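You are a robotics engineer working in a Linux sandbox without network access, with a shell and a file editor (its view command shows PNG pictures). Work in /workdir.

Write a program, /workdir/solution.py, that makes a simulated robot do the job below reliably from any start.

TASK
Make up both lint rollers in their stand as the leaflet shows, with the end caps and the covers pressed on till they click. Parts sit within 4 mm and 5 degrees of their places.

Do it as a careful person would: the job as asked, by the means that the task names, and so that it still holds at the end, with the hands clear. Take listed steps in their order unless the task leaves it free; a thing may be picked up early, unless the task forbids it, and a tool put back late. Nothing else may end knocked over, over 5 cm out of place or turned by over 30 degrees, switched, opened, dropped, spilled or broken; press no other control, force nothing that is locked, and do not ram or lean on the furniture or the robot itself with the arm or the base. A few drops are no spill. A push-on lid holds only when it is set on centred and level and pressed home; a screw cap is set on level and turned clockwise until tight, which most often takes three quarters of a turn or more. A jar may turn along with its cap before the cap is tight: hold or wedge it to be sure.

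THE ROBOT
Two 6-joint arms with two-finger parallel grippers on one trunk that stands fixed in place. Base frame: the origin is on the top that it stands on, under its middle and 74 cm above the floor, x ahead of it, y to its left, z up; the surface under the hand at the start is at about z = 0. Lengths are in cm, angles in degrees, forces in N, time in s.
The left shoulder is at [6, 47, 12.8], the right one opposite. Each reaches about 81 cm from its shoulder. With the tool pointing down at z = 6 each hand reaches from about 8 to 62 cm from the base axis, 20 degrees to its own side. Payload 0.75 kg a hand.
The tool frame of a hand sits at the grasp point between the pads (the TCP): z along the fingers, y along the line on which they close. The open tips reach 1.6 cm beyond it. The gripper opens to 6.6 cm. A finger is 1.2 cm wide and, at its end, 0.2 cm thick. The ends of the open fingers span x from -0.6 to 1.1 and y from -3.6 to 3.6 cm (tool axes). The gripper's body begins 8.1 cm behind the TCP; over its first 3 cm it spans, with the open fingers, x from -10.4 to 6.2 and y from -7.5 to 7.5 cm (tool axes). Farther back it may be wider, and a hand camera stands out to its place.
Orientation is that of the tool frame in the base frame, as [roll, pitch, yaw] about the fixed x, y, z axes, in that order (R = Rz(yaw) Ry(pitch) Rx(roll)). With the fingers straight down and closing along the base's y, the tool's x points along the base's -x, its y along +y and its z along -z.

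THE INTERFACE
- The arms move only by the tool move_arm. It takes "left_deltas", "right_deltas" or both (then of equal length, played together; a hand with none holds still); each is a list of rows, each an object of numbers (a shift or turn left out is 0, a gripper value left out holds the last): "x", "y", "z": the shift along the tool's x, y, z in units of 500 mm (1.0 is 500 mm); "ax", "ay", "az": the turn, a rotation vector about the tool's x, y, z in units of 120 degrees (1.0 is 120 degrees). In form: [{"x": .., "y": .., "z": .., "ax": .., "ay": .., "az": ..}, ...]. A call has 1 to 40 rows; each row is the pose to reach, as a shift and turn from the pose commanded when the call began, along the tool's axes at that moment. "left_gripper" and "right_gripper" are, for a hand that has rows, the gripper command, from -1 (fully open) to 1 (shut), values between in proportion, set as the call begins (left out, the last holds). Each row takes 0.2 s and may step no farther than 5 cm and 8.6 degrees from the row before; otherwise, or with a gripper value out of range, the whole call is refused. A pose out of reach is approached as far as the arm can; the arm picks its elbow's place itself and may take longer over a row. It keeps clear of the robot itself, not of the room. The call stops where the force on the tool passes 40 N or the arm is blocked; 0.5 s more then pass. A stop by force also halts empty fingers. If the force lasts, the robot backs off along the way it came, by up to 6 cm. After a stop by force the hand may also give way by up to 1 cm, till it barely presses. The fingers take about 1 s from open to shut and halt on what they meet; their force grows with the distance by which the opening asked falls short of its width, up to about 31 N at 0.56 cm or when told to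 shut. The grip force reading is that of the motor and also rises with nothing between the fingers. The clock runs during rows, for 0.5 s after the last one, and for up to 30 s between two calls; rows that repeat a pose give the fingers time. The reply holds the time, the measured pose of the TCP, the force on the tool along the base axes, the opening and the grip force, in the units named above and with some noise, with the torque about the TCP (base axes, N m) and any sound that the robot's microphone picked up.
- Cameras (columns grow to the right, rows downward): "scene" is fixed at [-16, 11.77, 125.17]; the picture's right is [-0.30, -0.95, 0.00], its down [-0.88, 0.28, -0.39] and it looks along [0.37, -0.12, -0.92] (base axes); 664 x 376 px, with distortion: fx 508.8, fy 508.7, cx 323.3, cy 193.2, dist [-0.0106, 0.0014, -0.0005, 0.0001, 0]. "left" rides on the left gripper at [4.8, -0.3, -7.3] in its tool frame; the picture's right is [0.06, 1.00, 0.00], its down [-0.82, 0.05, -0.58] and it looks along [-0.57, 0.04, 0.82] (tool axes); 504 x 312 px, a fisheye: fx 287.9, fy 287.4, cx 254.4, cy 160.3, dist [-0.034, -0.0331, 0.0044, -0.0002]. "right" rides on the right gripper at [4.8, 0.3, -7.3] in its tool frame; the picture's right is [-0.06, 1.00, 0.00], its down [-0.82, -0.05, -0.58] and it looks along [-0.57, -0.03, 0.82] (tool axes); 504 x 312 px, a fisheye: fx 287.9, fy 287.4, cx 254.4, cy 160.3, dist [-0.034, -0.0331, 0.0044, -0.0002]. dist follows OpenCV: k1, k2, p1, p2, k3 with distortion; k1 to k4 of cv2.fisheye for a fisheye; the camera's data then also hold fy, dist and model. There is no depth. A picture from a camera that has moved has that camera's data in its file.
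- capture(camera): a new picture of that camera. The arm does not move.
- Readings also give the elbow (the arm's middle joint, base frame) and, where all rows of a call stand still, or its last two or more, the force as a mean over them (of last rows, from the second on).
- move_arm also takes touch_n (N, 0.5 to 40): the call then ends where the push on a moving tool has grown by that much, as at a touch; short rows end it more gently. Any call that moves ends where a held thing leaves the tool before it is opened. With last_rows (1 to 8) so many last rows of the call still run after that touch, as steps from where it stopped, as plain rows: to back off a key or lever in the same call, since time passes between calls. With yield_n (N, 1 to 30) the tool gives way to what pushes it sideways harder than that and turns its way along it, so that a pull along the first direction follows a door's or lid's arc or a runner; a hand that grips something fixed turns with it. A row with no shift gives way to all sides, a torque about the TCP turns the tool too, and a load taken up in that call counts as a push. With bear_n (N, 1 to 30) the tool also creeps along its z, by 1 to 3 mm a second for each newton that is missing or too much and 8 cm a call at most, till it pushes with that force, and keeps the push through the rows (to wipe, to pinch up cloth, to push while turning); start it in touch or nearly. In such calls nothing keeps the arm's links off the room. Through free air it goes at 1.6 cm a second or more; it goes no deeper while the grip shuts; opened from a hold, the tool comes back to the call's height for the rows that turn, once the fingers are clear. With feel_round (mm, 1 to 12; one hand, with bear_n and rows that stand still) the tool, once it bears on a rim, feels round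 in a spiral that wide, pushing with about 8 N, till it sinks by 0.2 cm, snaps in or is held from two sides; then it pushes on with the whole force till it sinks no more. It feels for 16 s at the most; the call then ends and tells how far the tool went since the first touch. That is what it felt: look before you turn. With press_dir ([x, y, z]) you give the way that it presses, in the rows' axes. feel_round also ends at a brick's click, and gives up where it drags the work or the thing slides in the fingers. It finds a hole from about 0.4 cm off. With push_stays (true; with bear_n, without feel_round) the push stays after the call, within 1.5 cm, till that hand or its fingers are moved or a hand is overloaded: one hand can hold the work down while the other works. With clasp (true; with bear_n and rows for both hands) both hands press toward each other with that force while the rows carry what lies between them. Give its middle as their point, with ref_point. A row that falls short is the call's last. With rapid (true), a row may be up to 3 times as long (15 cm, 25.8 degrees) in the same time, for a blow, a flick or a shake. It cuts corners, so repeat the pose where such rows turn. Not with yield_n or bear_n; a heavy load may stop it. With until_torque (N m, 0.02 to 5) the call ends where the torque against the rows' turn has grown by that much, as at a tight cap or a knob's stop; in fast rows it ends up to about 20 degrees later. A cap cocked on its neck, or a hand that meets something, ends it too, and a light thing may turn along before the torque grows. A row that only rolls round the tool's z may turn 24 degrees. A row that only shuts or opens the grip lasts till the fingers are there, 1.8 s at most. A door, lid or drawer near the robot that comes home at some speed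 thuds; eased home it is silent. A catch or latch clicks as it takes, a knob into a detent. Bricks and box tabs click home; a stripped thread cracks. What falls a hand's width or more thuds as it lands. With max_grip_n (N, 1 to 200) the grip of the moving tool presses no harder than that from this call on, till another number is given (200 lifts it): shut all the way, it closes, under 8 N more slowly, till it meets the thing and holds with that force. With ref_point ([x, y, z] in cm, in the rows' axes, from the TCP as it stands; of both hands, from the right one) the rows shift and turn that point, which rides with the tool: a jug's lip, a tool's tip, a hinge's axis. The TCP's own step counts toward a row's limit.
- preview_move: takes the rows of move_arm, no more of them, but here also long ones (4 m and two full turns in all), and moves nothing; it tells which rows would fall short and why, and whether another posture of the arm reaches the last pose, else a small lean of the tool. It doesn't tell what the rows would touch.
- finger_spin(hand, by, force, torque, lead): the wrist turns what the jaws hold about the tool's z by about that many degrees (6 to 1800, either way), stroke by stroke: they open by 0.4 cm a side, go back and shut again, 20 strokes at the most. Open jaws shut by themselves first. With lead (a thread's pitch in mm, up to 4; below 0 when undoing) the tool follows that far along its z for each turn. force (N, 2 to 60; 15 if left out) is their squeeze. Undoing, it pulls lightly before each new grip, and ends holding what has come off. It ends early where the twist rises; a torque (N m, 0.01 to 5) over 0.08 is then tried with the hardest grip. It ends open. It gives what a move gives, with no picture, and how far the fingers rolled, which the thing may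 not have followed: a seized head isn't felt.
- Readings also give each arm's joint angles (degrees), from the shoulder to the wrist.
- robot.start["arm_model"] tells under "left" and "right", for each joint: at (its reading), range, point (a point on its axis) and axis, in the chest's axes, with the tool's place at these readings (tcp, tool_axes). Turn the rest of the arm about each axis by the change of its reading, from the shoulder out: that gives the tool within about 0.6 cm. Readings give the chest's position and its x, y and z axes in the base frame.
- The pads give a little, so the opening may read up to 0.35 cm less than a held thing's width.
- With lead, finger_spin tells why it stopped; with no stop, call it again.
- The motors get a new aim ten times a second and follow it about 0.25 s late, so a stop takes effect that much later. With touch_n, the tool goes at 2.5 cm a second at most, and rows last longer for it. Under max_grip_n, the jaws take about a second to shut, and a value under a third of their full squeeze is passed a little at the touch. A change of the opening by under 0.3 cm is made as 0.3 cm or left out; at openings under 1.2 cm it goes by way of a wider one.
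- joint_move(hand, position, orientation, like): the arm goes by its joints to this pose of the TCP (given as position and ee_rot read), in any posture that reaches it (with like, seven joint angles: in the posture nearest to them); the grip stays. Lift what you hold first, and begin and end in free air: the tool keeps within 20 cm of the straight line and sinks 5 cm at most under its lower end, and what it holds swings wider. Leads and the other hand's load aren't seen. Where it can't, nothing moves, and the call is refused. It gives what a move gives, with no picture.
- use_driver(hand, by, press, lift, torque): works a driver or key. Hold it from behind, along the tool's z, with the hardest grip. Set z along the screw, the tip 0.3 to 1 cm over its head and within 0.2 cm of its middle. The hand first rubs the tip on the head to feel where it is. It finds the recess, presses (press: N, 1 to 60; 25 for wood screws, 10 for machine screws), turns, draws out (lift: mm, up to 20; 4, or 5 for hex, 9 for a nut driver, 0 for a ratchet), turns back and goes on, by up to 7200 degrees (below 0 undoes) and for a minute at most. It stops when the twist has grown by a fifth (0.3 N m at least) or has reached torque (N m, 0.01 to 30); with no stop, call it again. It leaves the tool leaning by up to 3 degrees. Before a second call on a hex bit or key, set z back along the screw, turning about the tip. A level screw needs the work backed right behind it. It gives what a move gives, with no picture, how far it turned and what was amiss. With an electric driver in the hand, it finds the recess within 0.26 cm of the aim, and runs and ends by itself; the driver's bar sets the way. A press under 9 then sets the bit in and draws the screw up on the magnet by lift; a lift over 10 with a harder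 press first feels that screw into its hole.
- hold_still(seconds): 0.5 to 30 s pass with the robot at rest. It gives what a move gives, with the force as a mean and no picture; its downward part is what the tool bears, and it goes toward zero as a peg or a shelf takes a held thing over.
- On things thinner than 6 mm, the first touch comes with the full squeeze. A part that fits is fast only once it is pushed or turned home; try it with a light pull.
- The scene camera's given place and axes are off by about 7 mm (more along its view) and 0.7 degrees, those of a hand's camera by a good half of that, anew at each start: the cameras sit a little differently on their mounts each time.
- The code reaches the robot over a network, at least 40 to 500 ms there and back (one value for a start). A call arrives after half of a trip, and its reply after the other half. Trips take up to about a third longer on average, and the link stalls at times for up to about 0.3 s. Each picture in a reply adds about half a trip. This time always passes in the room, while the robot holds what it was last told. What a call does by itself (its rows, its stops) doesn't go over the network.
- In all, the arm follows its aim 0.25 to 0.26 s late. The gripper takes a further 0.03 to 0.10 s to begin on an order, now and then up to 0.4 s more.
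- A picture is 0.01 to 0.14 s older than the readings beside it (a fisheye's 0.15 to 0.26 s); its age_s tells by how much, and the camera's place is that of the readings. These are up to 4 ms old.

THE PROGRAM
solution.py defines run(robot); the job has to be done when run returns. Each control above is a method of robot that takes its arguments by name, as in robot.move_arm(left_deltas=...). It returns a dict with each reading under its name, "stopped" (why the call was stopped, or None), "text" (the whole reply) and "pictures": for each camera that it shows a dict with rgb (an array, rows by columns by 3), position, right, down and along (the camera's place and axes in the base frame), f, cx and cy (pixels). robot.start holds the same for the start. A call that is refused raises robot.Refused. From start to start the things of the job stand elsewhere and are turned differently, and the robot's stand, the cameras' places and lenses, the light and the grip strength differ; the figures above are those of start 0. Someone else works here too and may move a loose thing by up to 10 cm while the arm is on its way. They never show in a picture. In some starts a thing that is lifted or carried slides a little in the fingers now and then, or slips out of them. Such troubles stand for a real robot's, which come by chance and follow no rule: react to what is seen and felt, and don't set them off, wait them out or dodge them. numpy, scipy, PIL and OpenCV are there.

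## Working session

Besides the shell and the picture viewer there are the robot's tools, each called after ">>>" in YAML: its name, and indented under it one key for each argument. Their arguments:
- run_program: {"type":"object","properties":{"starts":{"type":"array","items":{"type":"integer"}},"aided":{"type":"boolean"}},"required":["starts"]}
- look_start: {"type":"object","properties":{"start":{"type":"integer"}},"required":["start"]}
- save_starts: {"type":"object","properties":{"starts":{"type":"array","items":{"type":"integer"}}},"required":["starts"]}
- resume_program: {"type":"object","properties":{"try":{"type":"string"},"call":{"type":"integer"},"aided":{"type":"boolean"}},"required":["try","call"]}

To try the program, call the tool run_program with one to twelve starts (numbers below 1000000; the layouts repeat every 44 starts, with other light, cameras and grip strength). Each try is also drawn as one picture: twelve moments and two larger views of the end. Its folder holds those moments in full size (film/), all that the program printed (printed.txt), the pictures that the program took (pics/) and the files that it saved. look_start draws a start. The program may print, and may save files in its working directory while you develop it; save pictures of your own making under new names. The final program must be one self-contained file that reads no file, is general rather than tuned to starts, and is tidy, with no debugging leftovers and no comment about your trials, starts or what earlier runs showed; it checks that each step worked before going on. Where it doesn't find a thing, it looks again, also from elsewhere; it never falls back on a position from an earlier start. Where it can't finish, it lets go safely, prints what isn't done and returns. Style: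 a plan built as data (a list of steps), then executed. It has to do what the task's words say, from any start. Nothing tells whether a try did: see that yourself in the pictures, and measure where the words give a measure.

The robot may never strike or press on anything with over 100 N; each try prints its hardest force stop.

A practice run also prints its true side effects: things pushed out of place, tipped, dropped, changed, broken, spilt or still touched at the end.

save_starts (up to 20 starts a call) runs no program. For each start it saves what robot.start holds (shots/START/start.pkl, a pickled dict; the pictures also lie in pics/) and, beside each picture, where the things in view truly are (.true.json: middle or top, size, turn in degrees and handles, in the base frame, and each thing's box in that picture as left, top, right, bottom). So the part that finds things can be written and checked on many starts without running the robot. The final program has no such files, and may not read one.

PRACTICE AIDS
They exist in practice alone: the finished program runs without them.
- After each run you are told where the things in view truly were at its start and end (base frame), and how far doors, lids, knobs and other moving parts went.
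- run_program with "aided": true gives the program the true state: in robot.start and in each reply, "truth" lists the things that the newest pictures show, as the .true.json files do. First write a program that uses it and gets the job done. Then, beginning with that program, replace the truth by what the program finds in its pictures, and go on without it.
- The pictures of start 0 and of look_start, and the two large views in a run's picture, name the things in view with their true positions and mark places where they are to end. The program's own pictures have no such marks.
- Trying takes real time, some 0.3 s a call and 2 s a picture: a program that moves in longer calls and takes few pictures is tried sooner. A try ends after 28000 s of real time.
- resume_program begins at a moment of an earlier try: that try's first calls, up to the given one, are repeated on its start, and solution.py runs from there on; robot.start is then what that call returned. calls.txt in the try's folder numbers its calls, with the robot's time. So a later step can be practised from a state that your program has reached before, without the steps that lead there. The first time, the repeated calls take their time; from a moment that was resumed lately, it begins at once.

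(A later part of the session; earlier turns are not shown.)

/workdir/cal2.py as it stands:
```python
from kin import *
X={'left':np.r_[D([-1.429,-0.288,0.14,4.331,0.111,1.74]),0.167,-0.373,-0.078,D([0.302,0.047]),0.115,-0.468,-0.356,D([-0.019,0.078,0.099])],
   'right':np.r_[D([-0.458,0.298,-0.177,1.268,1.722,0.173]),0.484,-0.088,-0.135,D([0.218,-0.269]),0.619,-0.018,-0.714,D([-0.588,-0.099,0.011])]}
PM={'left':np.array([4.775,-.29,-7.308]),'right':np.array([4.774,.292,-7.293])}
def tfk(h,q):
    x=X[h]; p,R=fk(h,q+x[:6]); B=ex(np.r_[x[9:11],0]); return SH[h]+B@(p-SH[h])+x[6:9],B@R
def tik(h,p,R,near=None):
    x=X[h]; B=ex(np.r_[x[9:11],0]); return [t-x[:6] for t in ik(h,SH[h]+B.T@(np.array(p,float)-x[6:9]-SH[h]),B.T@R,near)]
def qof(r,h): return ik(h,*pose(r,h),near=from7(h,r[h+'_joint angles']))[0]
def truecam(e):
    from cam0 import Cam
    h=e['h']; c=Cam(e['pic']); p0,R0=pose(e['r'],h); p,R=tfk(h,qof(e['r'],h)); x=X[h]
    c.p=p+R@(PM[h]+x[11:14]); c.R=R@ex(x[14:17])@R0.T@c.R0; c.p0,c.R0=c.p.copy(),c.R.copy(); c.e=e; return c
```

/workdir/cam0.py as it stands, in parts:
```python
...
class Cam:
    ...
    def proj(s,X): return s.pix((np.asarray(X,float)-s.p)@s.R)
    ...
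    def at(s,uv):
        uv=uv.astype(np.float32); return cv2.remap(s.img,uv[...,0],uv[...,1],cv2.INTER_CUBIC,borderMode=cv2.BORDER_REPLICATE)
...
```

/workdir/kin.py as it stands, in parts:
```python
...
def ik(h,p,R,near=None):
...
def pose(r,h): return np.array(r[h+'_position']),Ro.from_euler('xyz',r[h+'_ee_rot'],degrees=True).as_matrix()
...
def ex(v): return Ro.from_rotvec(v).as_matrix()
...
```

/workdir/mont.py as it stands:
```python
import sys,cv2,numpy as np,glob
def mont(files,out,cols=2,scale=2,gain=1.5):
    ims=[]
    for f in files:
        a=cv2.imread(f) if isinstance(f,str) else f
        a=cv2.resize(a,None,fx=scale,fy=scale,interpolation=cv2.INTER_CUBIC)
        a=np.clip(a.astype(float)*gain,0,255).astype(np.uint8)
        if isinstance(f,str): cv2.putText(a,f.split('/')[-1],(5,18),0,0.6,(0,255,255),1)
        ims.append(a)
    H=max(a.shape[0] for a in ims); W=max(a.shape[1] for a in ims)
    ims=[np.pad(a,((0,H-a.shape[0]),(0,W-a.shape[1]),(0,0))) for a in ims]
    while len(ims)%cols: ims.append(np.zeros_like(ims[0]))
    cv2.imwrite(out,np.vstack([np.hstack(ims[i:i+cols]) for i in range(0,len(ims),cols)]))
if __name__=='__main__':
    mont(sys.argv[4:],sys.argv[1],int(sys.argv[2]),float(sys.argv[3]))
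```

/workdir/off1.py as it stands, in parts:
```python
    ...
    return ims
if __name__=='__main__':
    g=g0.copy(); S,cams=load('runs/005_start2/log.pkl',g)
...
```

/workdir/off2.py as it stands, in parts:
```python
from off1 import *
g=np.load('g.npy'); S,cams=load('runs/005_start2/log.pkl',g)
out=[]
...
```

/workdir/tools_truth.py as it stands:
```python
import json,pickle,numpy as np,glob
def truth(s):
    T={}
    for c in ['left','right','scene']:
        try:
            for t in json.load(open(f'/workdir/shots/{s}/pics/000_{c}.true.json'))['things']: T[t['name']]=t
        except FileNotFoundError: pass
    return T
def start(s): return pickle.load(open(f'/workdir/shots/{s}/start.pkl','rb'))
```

View /workdir/my/a.png

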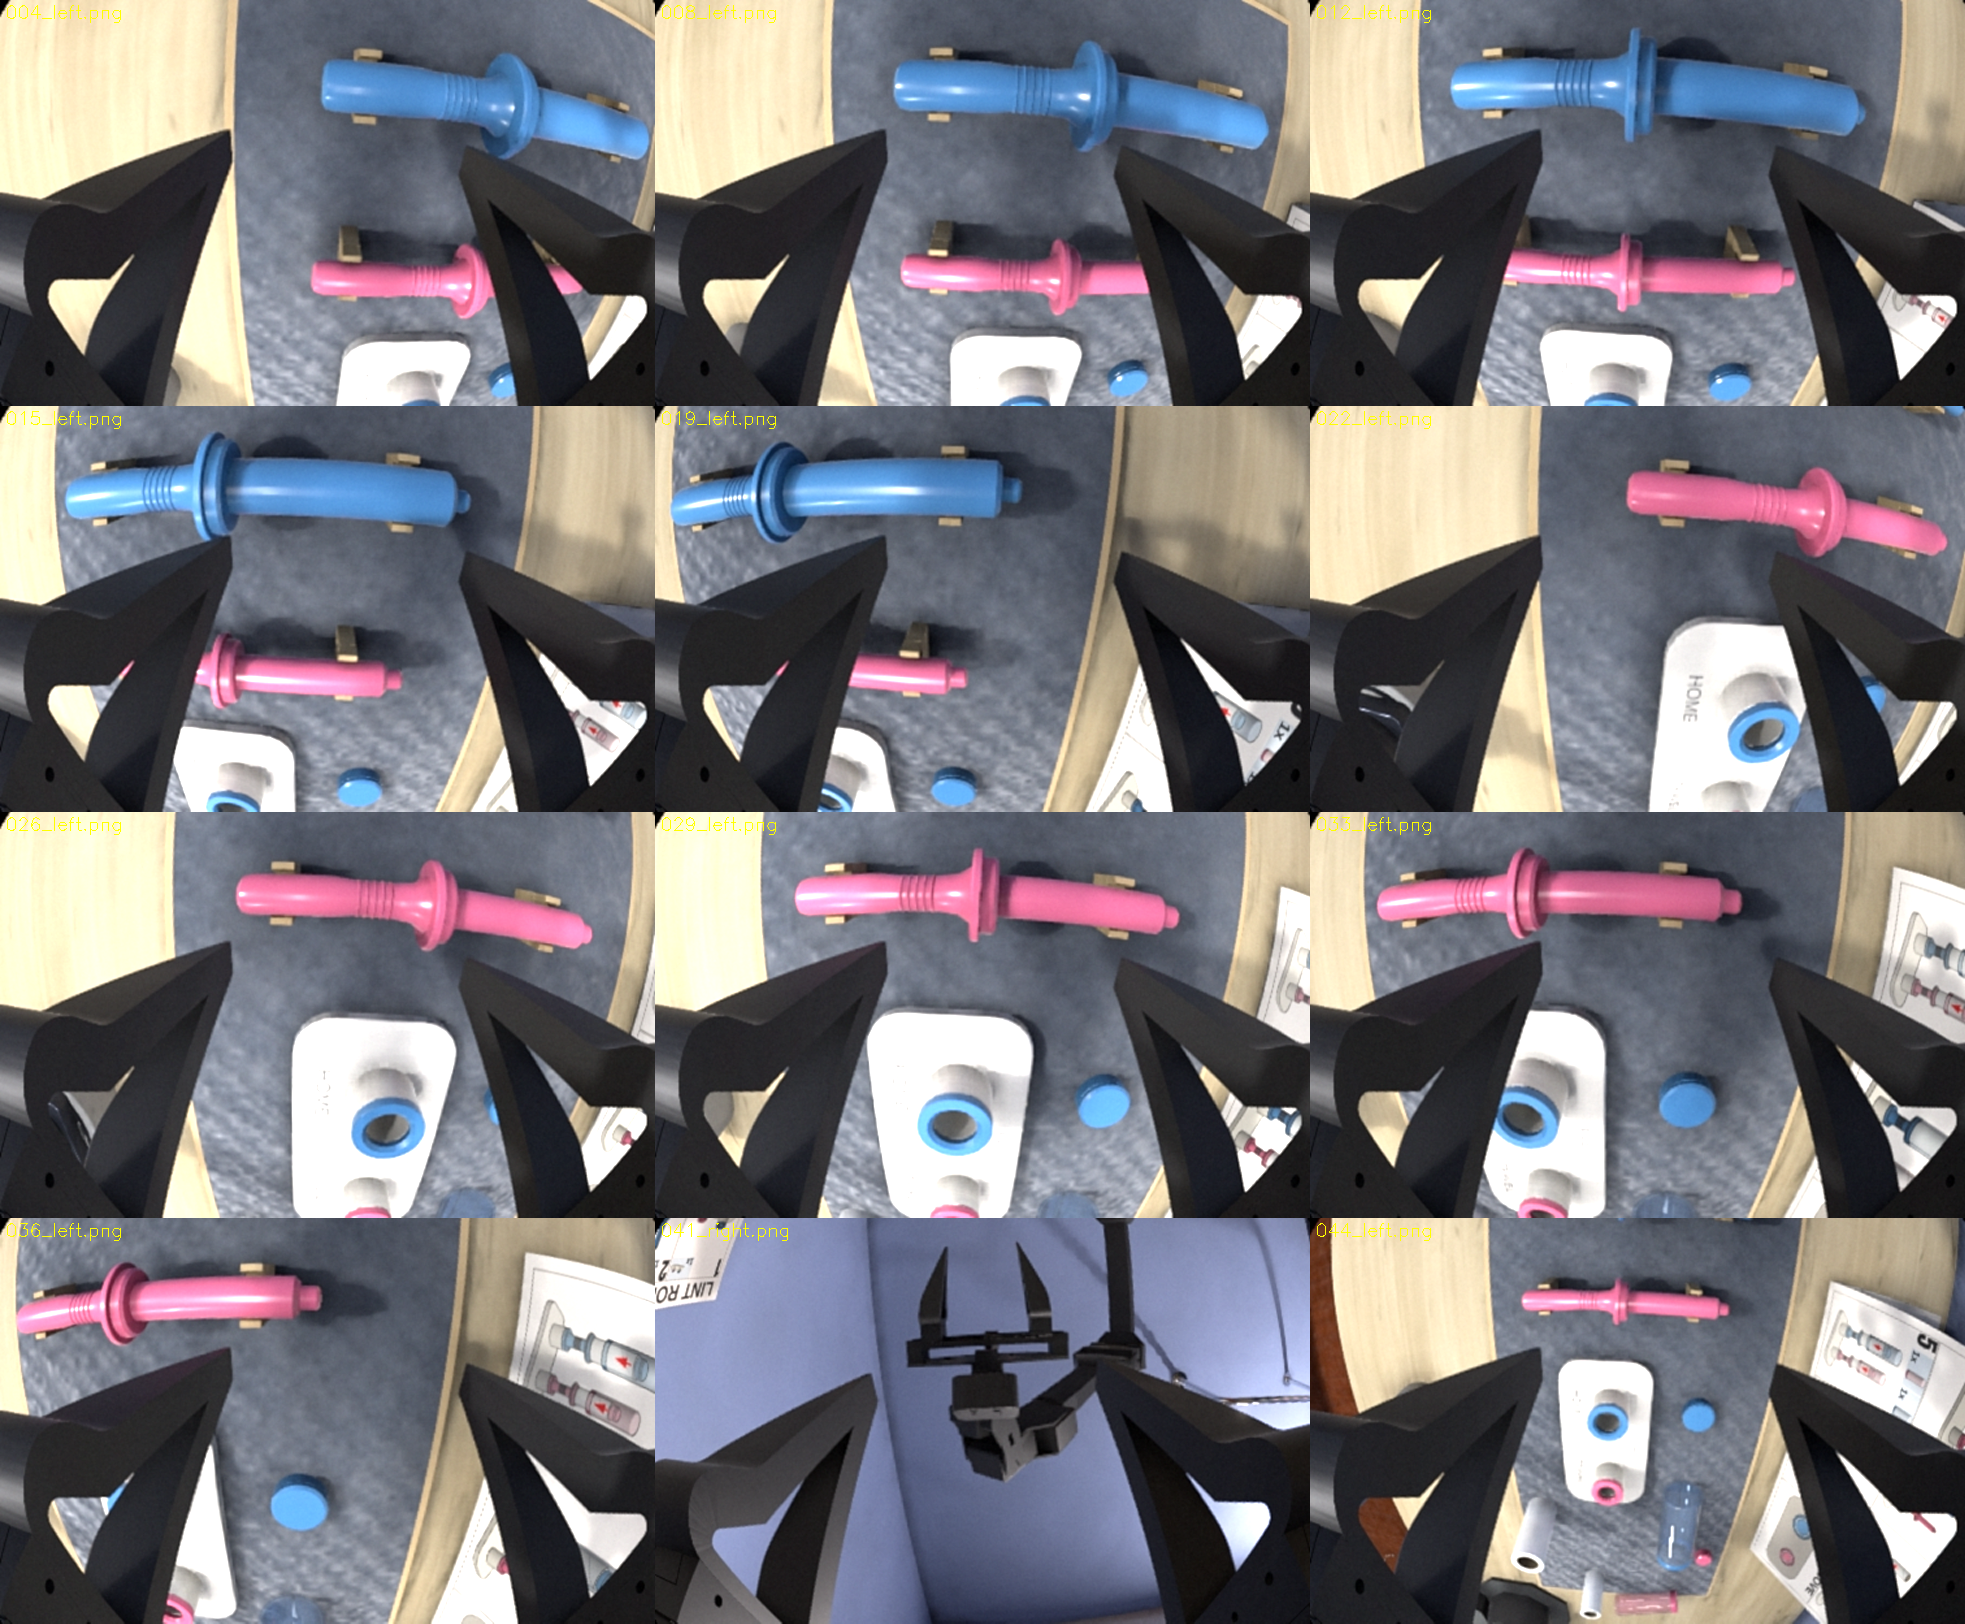

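View /workdir/my/b.png

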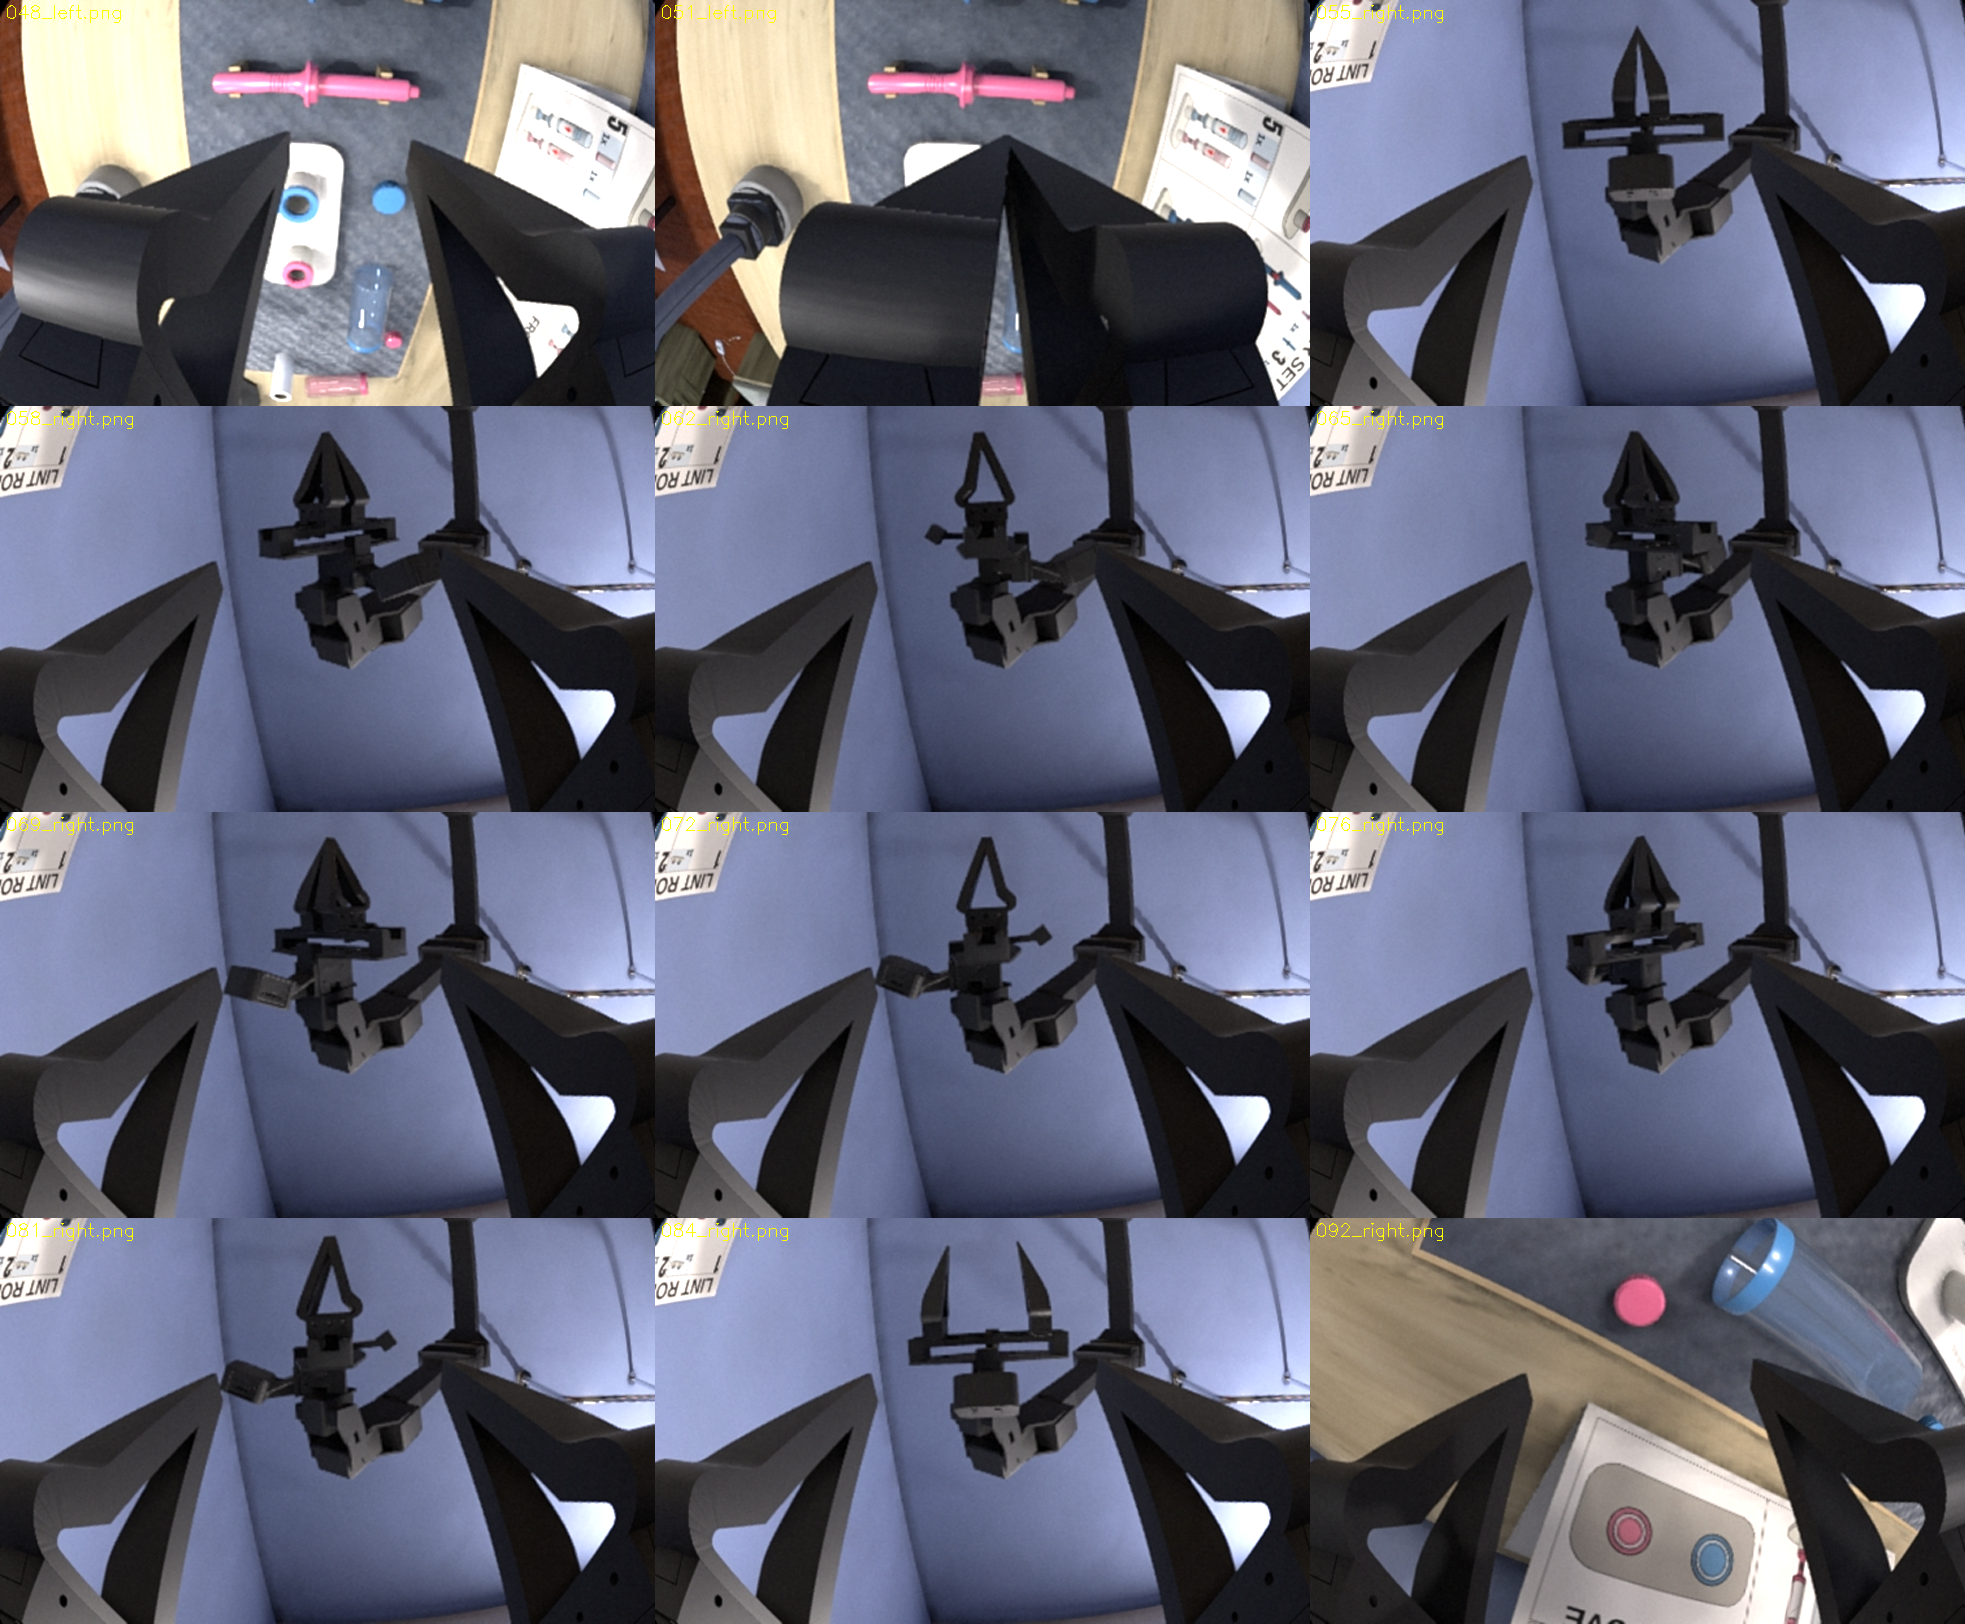

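```bash
cd /workdir; P=runs/008_start2/pics; python3 mont.py my/a.png 3 1.3 $P/101_right.png $P/105_right.png $P/109_right.png $P/113_left.png $P/119_left.png $P/122_left.png $P/132_right.png $P/141_right.png $P/145_right.png; cat $P/012_left.json; cat solution.py
```

```text
{"position": [25.98, 27.79, 20.66], "right": [0.9889, 0.1381, -0.0543], "down": [0.1476, -0.8784, 0.4547], "along": [0.015, -0.4577, -0.889], "f": 287.9, "cx": 254.4, "cy": 160.3, "fy": 287.4, "dist": [-0.034, -0.0331, 0.0044, -0.0002], "model": "fisheye", "age_s": 0.243}import sys,warnings; sys.path.insert(0,'/workdir'); warnings.simplefilter('ignore')
from cal2 import *
import pickle
def run(robot):
    log=[]; cmd={}
    def jm(h,p,R):
        t=tik(h,p,R)
        if not t: print('no ik',h,p); return
        t=t[0]; p,R=fk(h,t)
        try: r=robot.joint_move(hand=h,position=[float(v) for v in p],orientation=eul(R),like=to7(h,t))
        except robot.Refused as e: print('refused',h,p,e); return
        cmd[h]=(p,R)
        if r['stopped']: print(r['stopped'])
        return r
    def line(h,d,**kw):
        p,R=cmd[h]; n=max(2,int(np.linalg.norm(d)/1.5)); d=np.array(d,float)
        r=robot.move_arm(**{h+'_deltas':[dict(zip('xyz',map(float,R.T@d*(i+1)/n/50))) for i in range(n)]},**kw); cmd[h]=(p+d,R); return r
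    def grip(h,v,**kw):
        r=robot.move_arm(**{h+'_deltas':[{'x':0.0}],h+'_gripper':v},**kw); print('grip',h,v,r[h+'_width'],r[h+'_grasp_force'],r['stopped']); return r
    def snap(h,tag):
        r=robot.hold_still(seconds=0.6); c=robot.capture(camera=h)
        log.append(dict(h=h,tag=tag,r=r,pic=c['pictures'][h],truth=c['truth']))
    def see(h,target,R,dist,tag,ang=20):
        v=R@np.array([-np.sin(D(ang)),0,np.cos(D(ang))]); p=np.array(target)-v*dist-R@CAMP
        if jm(h,p,R): snap(h,tag)
    jm('right',[30,-30,28],tool(0,90))
    for y,n in ((25.95,'L'),(15.9,'S')):
        for x in (18,22,27,32,37):
            see('left',[x,y,4.2],tool(-90,100),17,'handle'+n,15)
    jm('left',[28,20,30],tool(-90,90))
    see('right',[28,20,38],tool(88,15),36,'g')
    for v in (-1,0,1):
        grip('left',v); snap('left','finger')
    for roll in (0,45,90,135,-45,-90,-135):
        jm('left',[28,20,30],tool(-90,90,roll)); snap('right','gripper')
    grip('left',-1)
    for roll in (-90,0):
        jm('left',[28,20,30],tool(-90,90,roll)); snap('right','gripper')
    jm('left',[28,30,30],tool(-90,90))
    jm('right',[30,-20,28],tool(60,90))
    for name,c,zg,R in (('capS',[39.7,-22.9],2.8,tool(35,90)),('capL',[34.8,3.0],2.8,tool(0,90)),('rollL',[15.4,-14.2],10,tool(74,90))):
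        jm('right',c+[22],R); line('right',[0,0,-9+(zg>5)*3]); snap('right',name+'hover')
        for k in range(3):
            r=robot.hold_still(seconds=.5); p,_=tfk('right',qof(r,'right')); line('right',np.r_[c,zg+(k==0)*1.5]-p)
        snap('right',name+'at'); grip('right',1,max_grip_n=15); snap('right',name+'grip'); keep=cmd['right']; line('right',[0,0,18]); snap('right',name+'held'); up=cmd['right']
        Q=np.array([26,0,26.]); jm('right',Q,tool(68,90)); 
        see('left',Q+[0,0,-1.2-3*(zg>5)],tool(-80,15),14+5*(zg>5),name+'side')
        jm('left',[24,25,30],tool(-80,15)); jm('right',Q,tool(68,0)); T=Q+tool(68,0)[:,2]*(2+7*(zg>5))
        see('left',T,tool(-100,10),15,name+'under'); see('left',T,tool(-80,10),15,name+'under')
        jm('left',[28,30,30],tool(-90,90)); jm('right',Q,tool(68,90))
        robot.joint_move(hand='right',position=[float(v) for v in up[0]],orientation=eul(up[1])); cmd['right']=up; line('right',[0,0,-18]); grip('right',-1); line('right',[0,0,18])
    pickle.dump(log,open('log.pkl','wb'))
```

View /workdir/my/a.png

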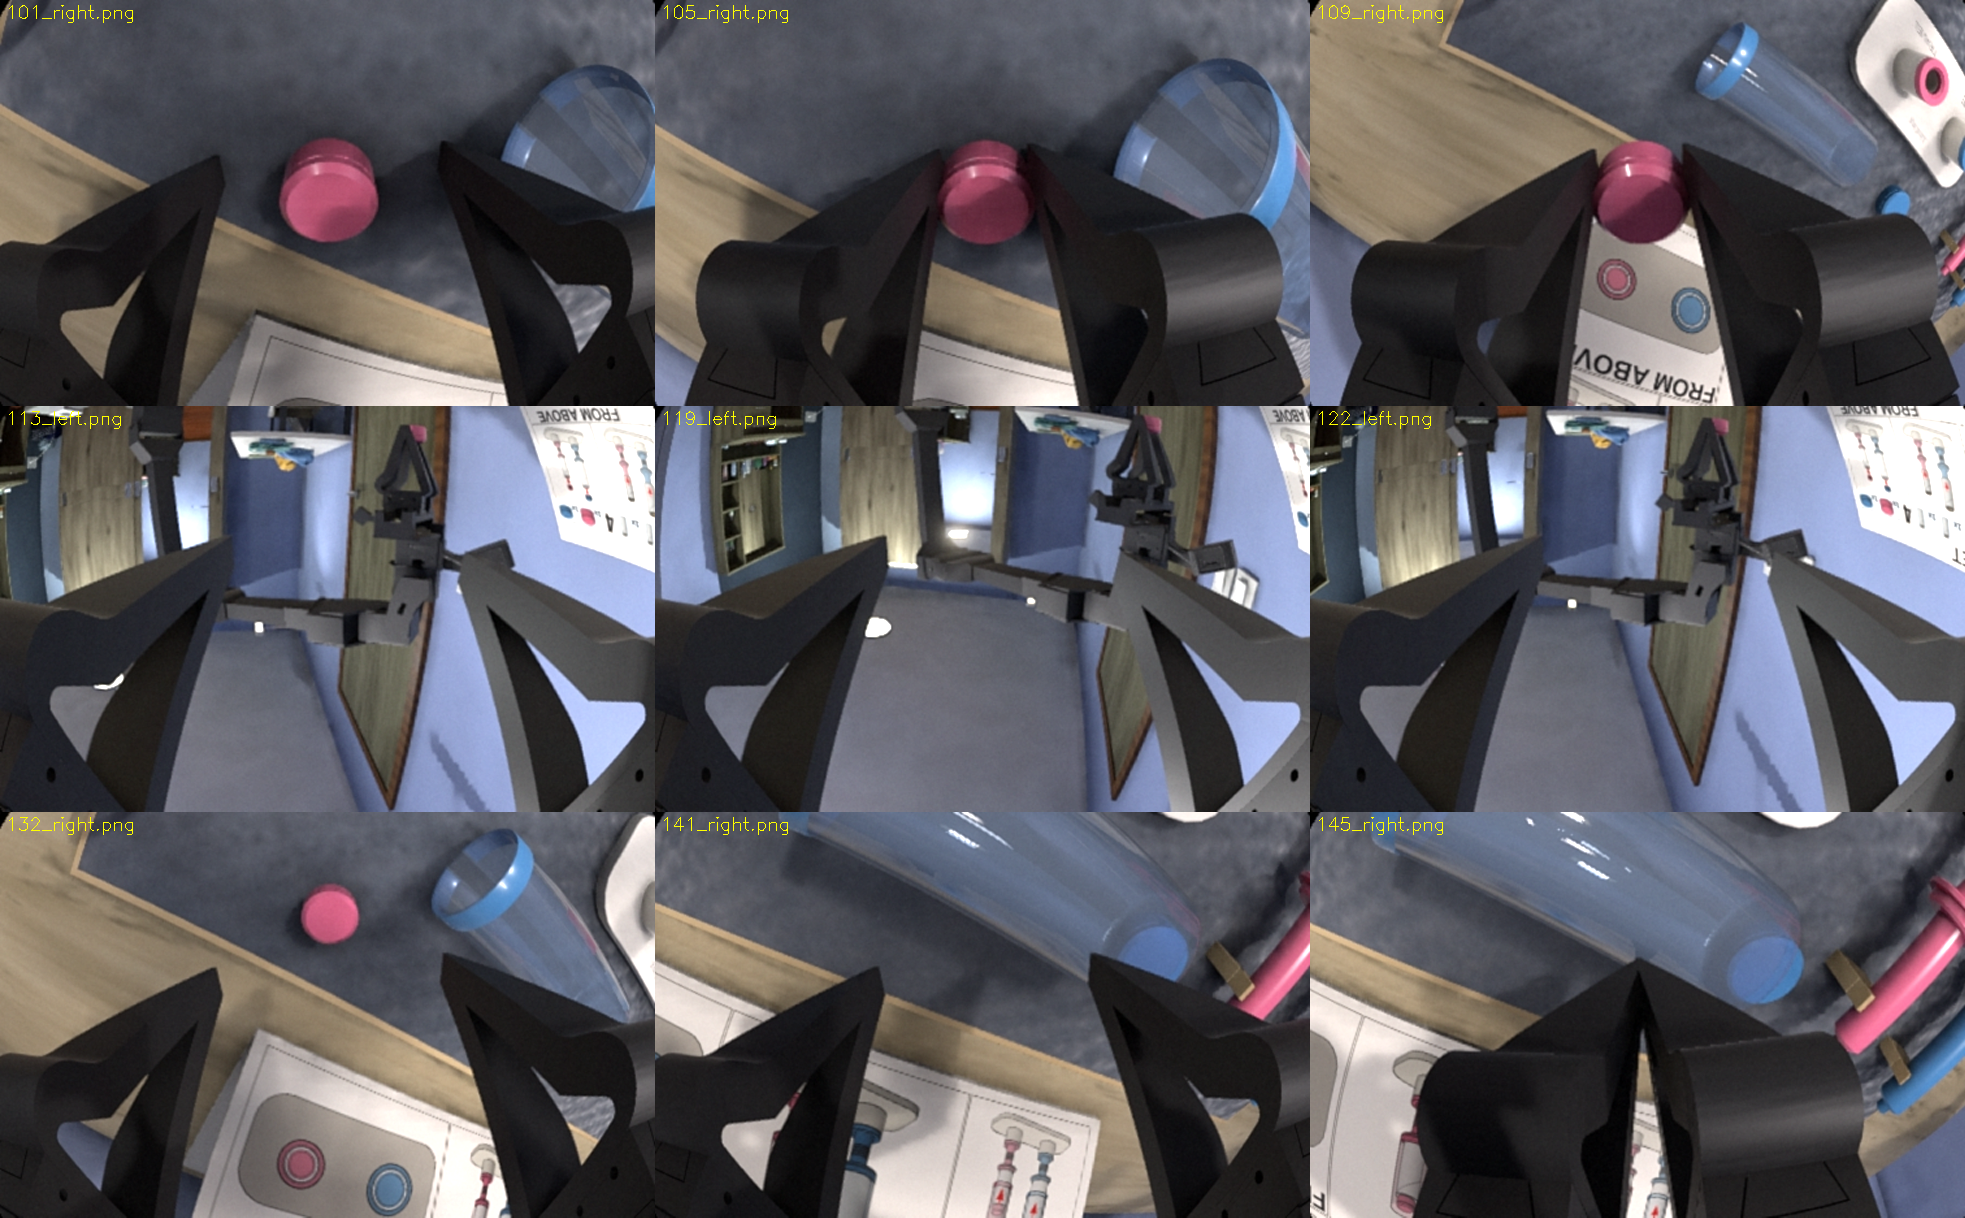

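```bash
cd /workdir; cat > prof.py <<'E'
from cal2 import *
from cam0 import *
import json,off1
from tools_truth import truth
MR={'left':np.array([[.06,1,0],[-.82,.05,-.58],[-.57,.04,.82]]).T,'right':np.array([[-.06,1,0],[-.82,-.05,-.58],[-.57,-.03,.82]]).T}
log=pickle.load(open('runs/005_start2/log.pkl','rb')) if 0 else None
import pickle
log=pickle.load(open('runs/005_start2/log.pkl','rb'))
for h in ('left','right'):
    Rs=[];
    for e in log:
        if e['h']==h:
            c=Cam(e['pic']); p,R=pose(e['r'],h); Rs.append(R.T@c.R0)
    MR[h]=Ro.from_matrix(Rs).mean().as_matrix()
def load(n,h,run='008_start2'):
    P=json.load(open(f'runs/{run}/pics/{n:03d}_{h}.json')); P['rgb']=cv2.imread(f'runs/{run}/pics/{n:03d}_{h}.png')[...,::-1].copy()
    c=Cam(P); R0=c.R0@MR[h].T; p0=c.p0-R0@PM[h]; q=ik(h,p0,R0)[0]; p,R=tfk(h,q); x=X[h]
    c.p=p+R@(PM[h]+x[11:14]); c.R=R@ex(x[14:17])@MR[h]; c.p0,c.R0=c.p.copy(),c.R.copy(); c.tool=(p,R); return c
def rect(c,o,a,h0,h1,rm,res=.01):
    v=c.p-o; v-=a*(v@a); d=np.linalg.norm(v); v/=d; u=np.cross(a,v)
    r,h=np.meshgrid(np.arange(rm,-rm,-res),np.arange(h0,h1,res),indexing='ij')
    P=o+h[...,None]*a+(r*np.sqrt(1-(r/d)**2))[...,None]*u+(r*r/d)[...,None]*v
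    im=np.clip(c.at(c.proj(P))*1.3,0,255).astype(np.uint8)[...,::-1].copy()
    for hh in np.arange(np.ceil(h0),h1):
        x=int((hh-h0)/res); im[::4,x]=(0,255,255); cv2.putText(im,'%d'%hh,(x+2,12),0,.45,(0,255,255),1)
    for rr in np.arange(-np.floor(rm*2)/2,rm,.5): im[min(int((rm-rr)/res),len(im)-1),::4]=(0,255,255) if rr%1==0 else (0,255,0)
    return im
if __name__=='__main__':
    T=truth(2)
    for n,t in T.items():
        if 'handle' in n: print(n,t)
    print(MR)
    ims=[]
    for name,ns in (('large',(8,12,15)),('small',(26,29,33))):
        t=[t for n,t in T.items() if 'handle' in n and name in n][0]; L=max(t['size']); o=np.array(t['centre'])-[L/2,0,0]
        ims=[rect(load(n,'left'),o,np.array([1.,0,0]),-.5,L+.5,2.9,.0115) for n in ns]
        cv2.imwrite(f'my/{name}.png',np.vstack(ims))
E
python3 prof.py
```

```text
large roller handle {'name': 'large roller handle', 'centre': [27.3, 25.9, 4.2], 'size': [5.3, 5.3, 20.6], 'yaw': -90.0, 'tilt': 90, 'foot_top_z': [1.4, 7.0], 'box': [218, 165, 240, 238]}
small roller handle {'name': 'small roller handle', 'centre': [26.3, 15.9, 4.2], 'size': [4.3, 4.3, 18.6], 'yaw': -90.0, 'tilt': 90, 'foot_top_z': [1.9, 6.5], 'box': [257, 175, 274, 241]}
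{'left': array([[ 0.058, -0.816, -0.574],
       [ 0.998,  0.047,  0.034],
       [-0.001, -0.575,  0.818]]), 'right': array([[-0.06 , -0.817, -0.574],
       [ 0.998, -0.049, -0.035],
       [ 0.001, -0.575,  0.818]])}
```

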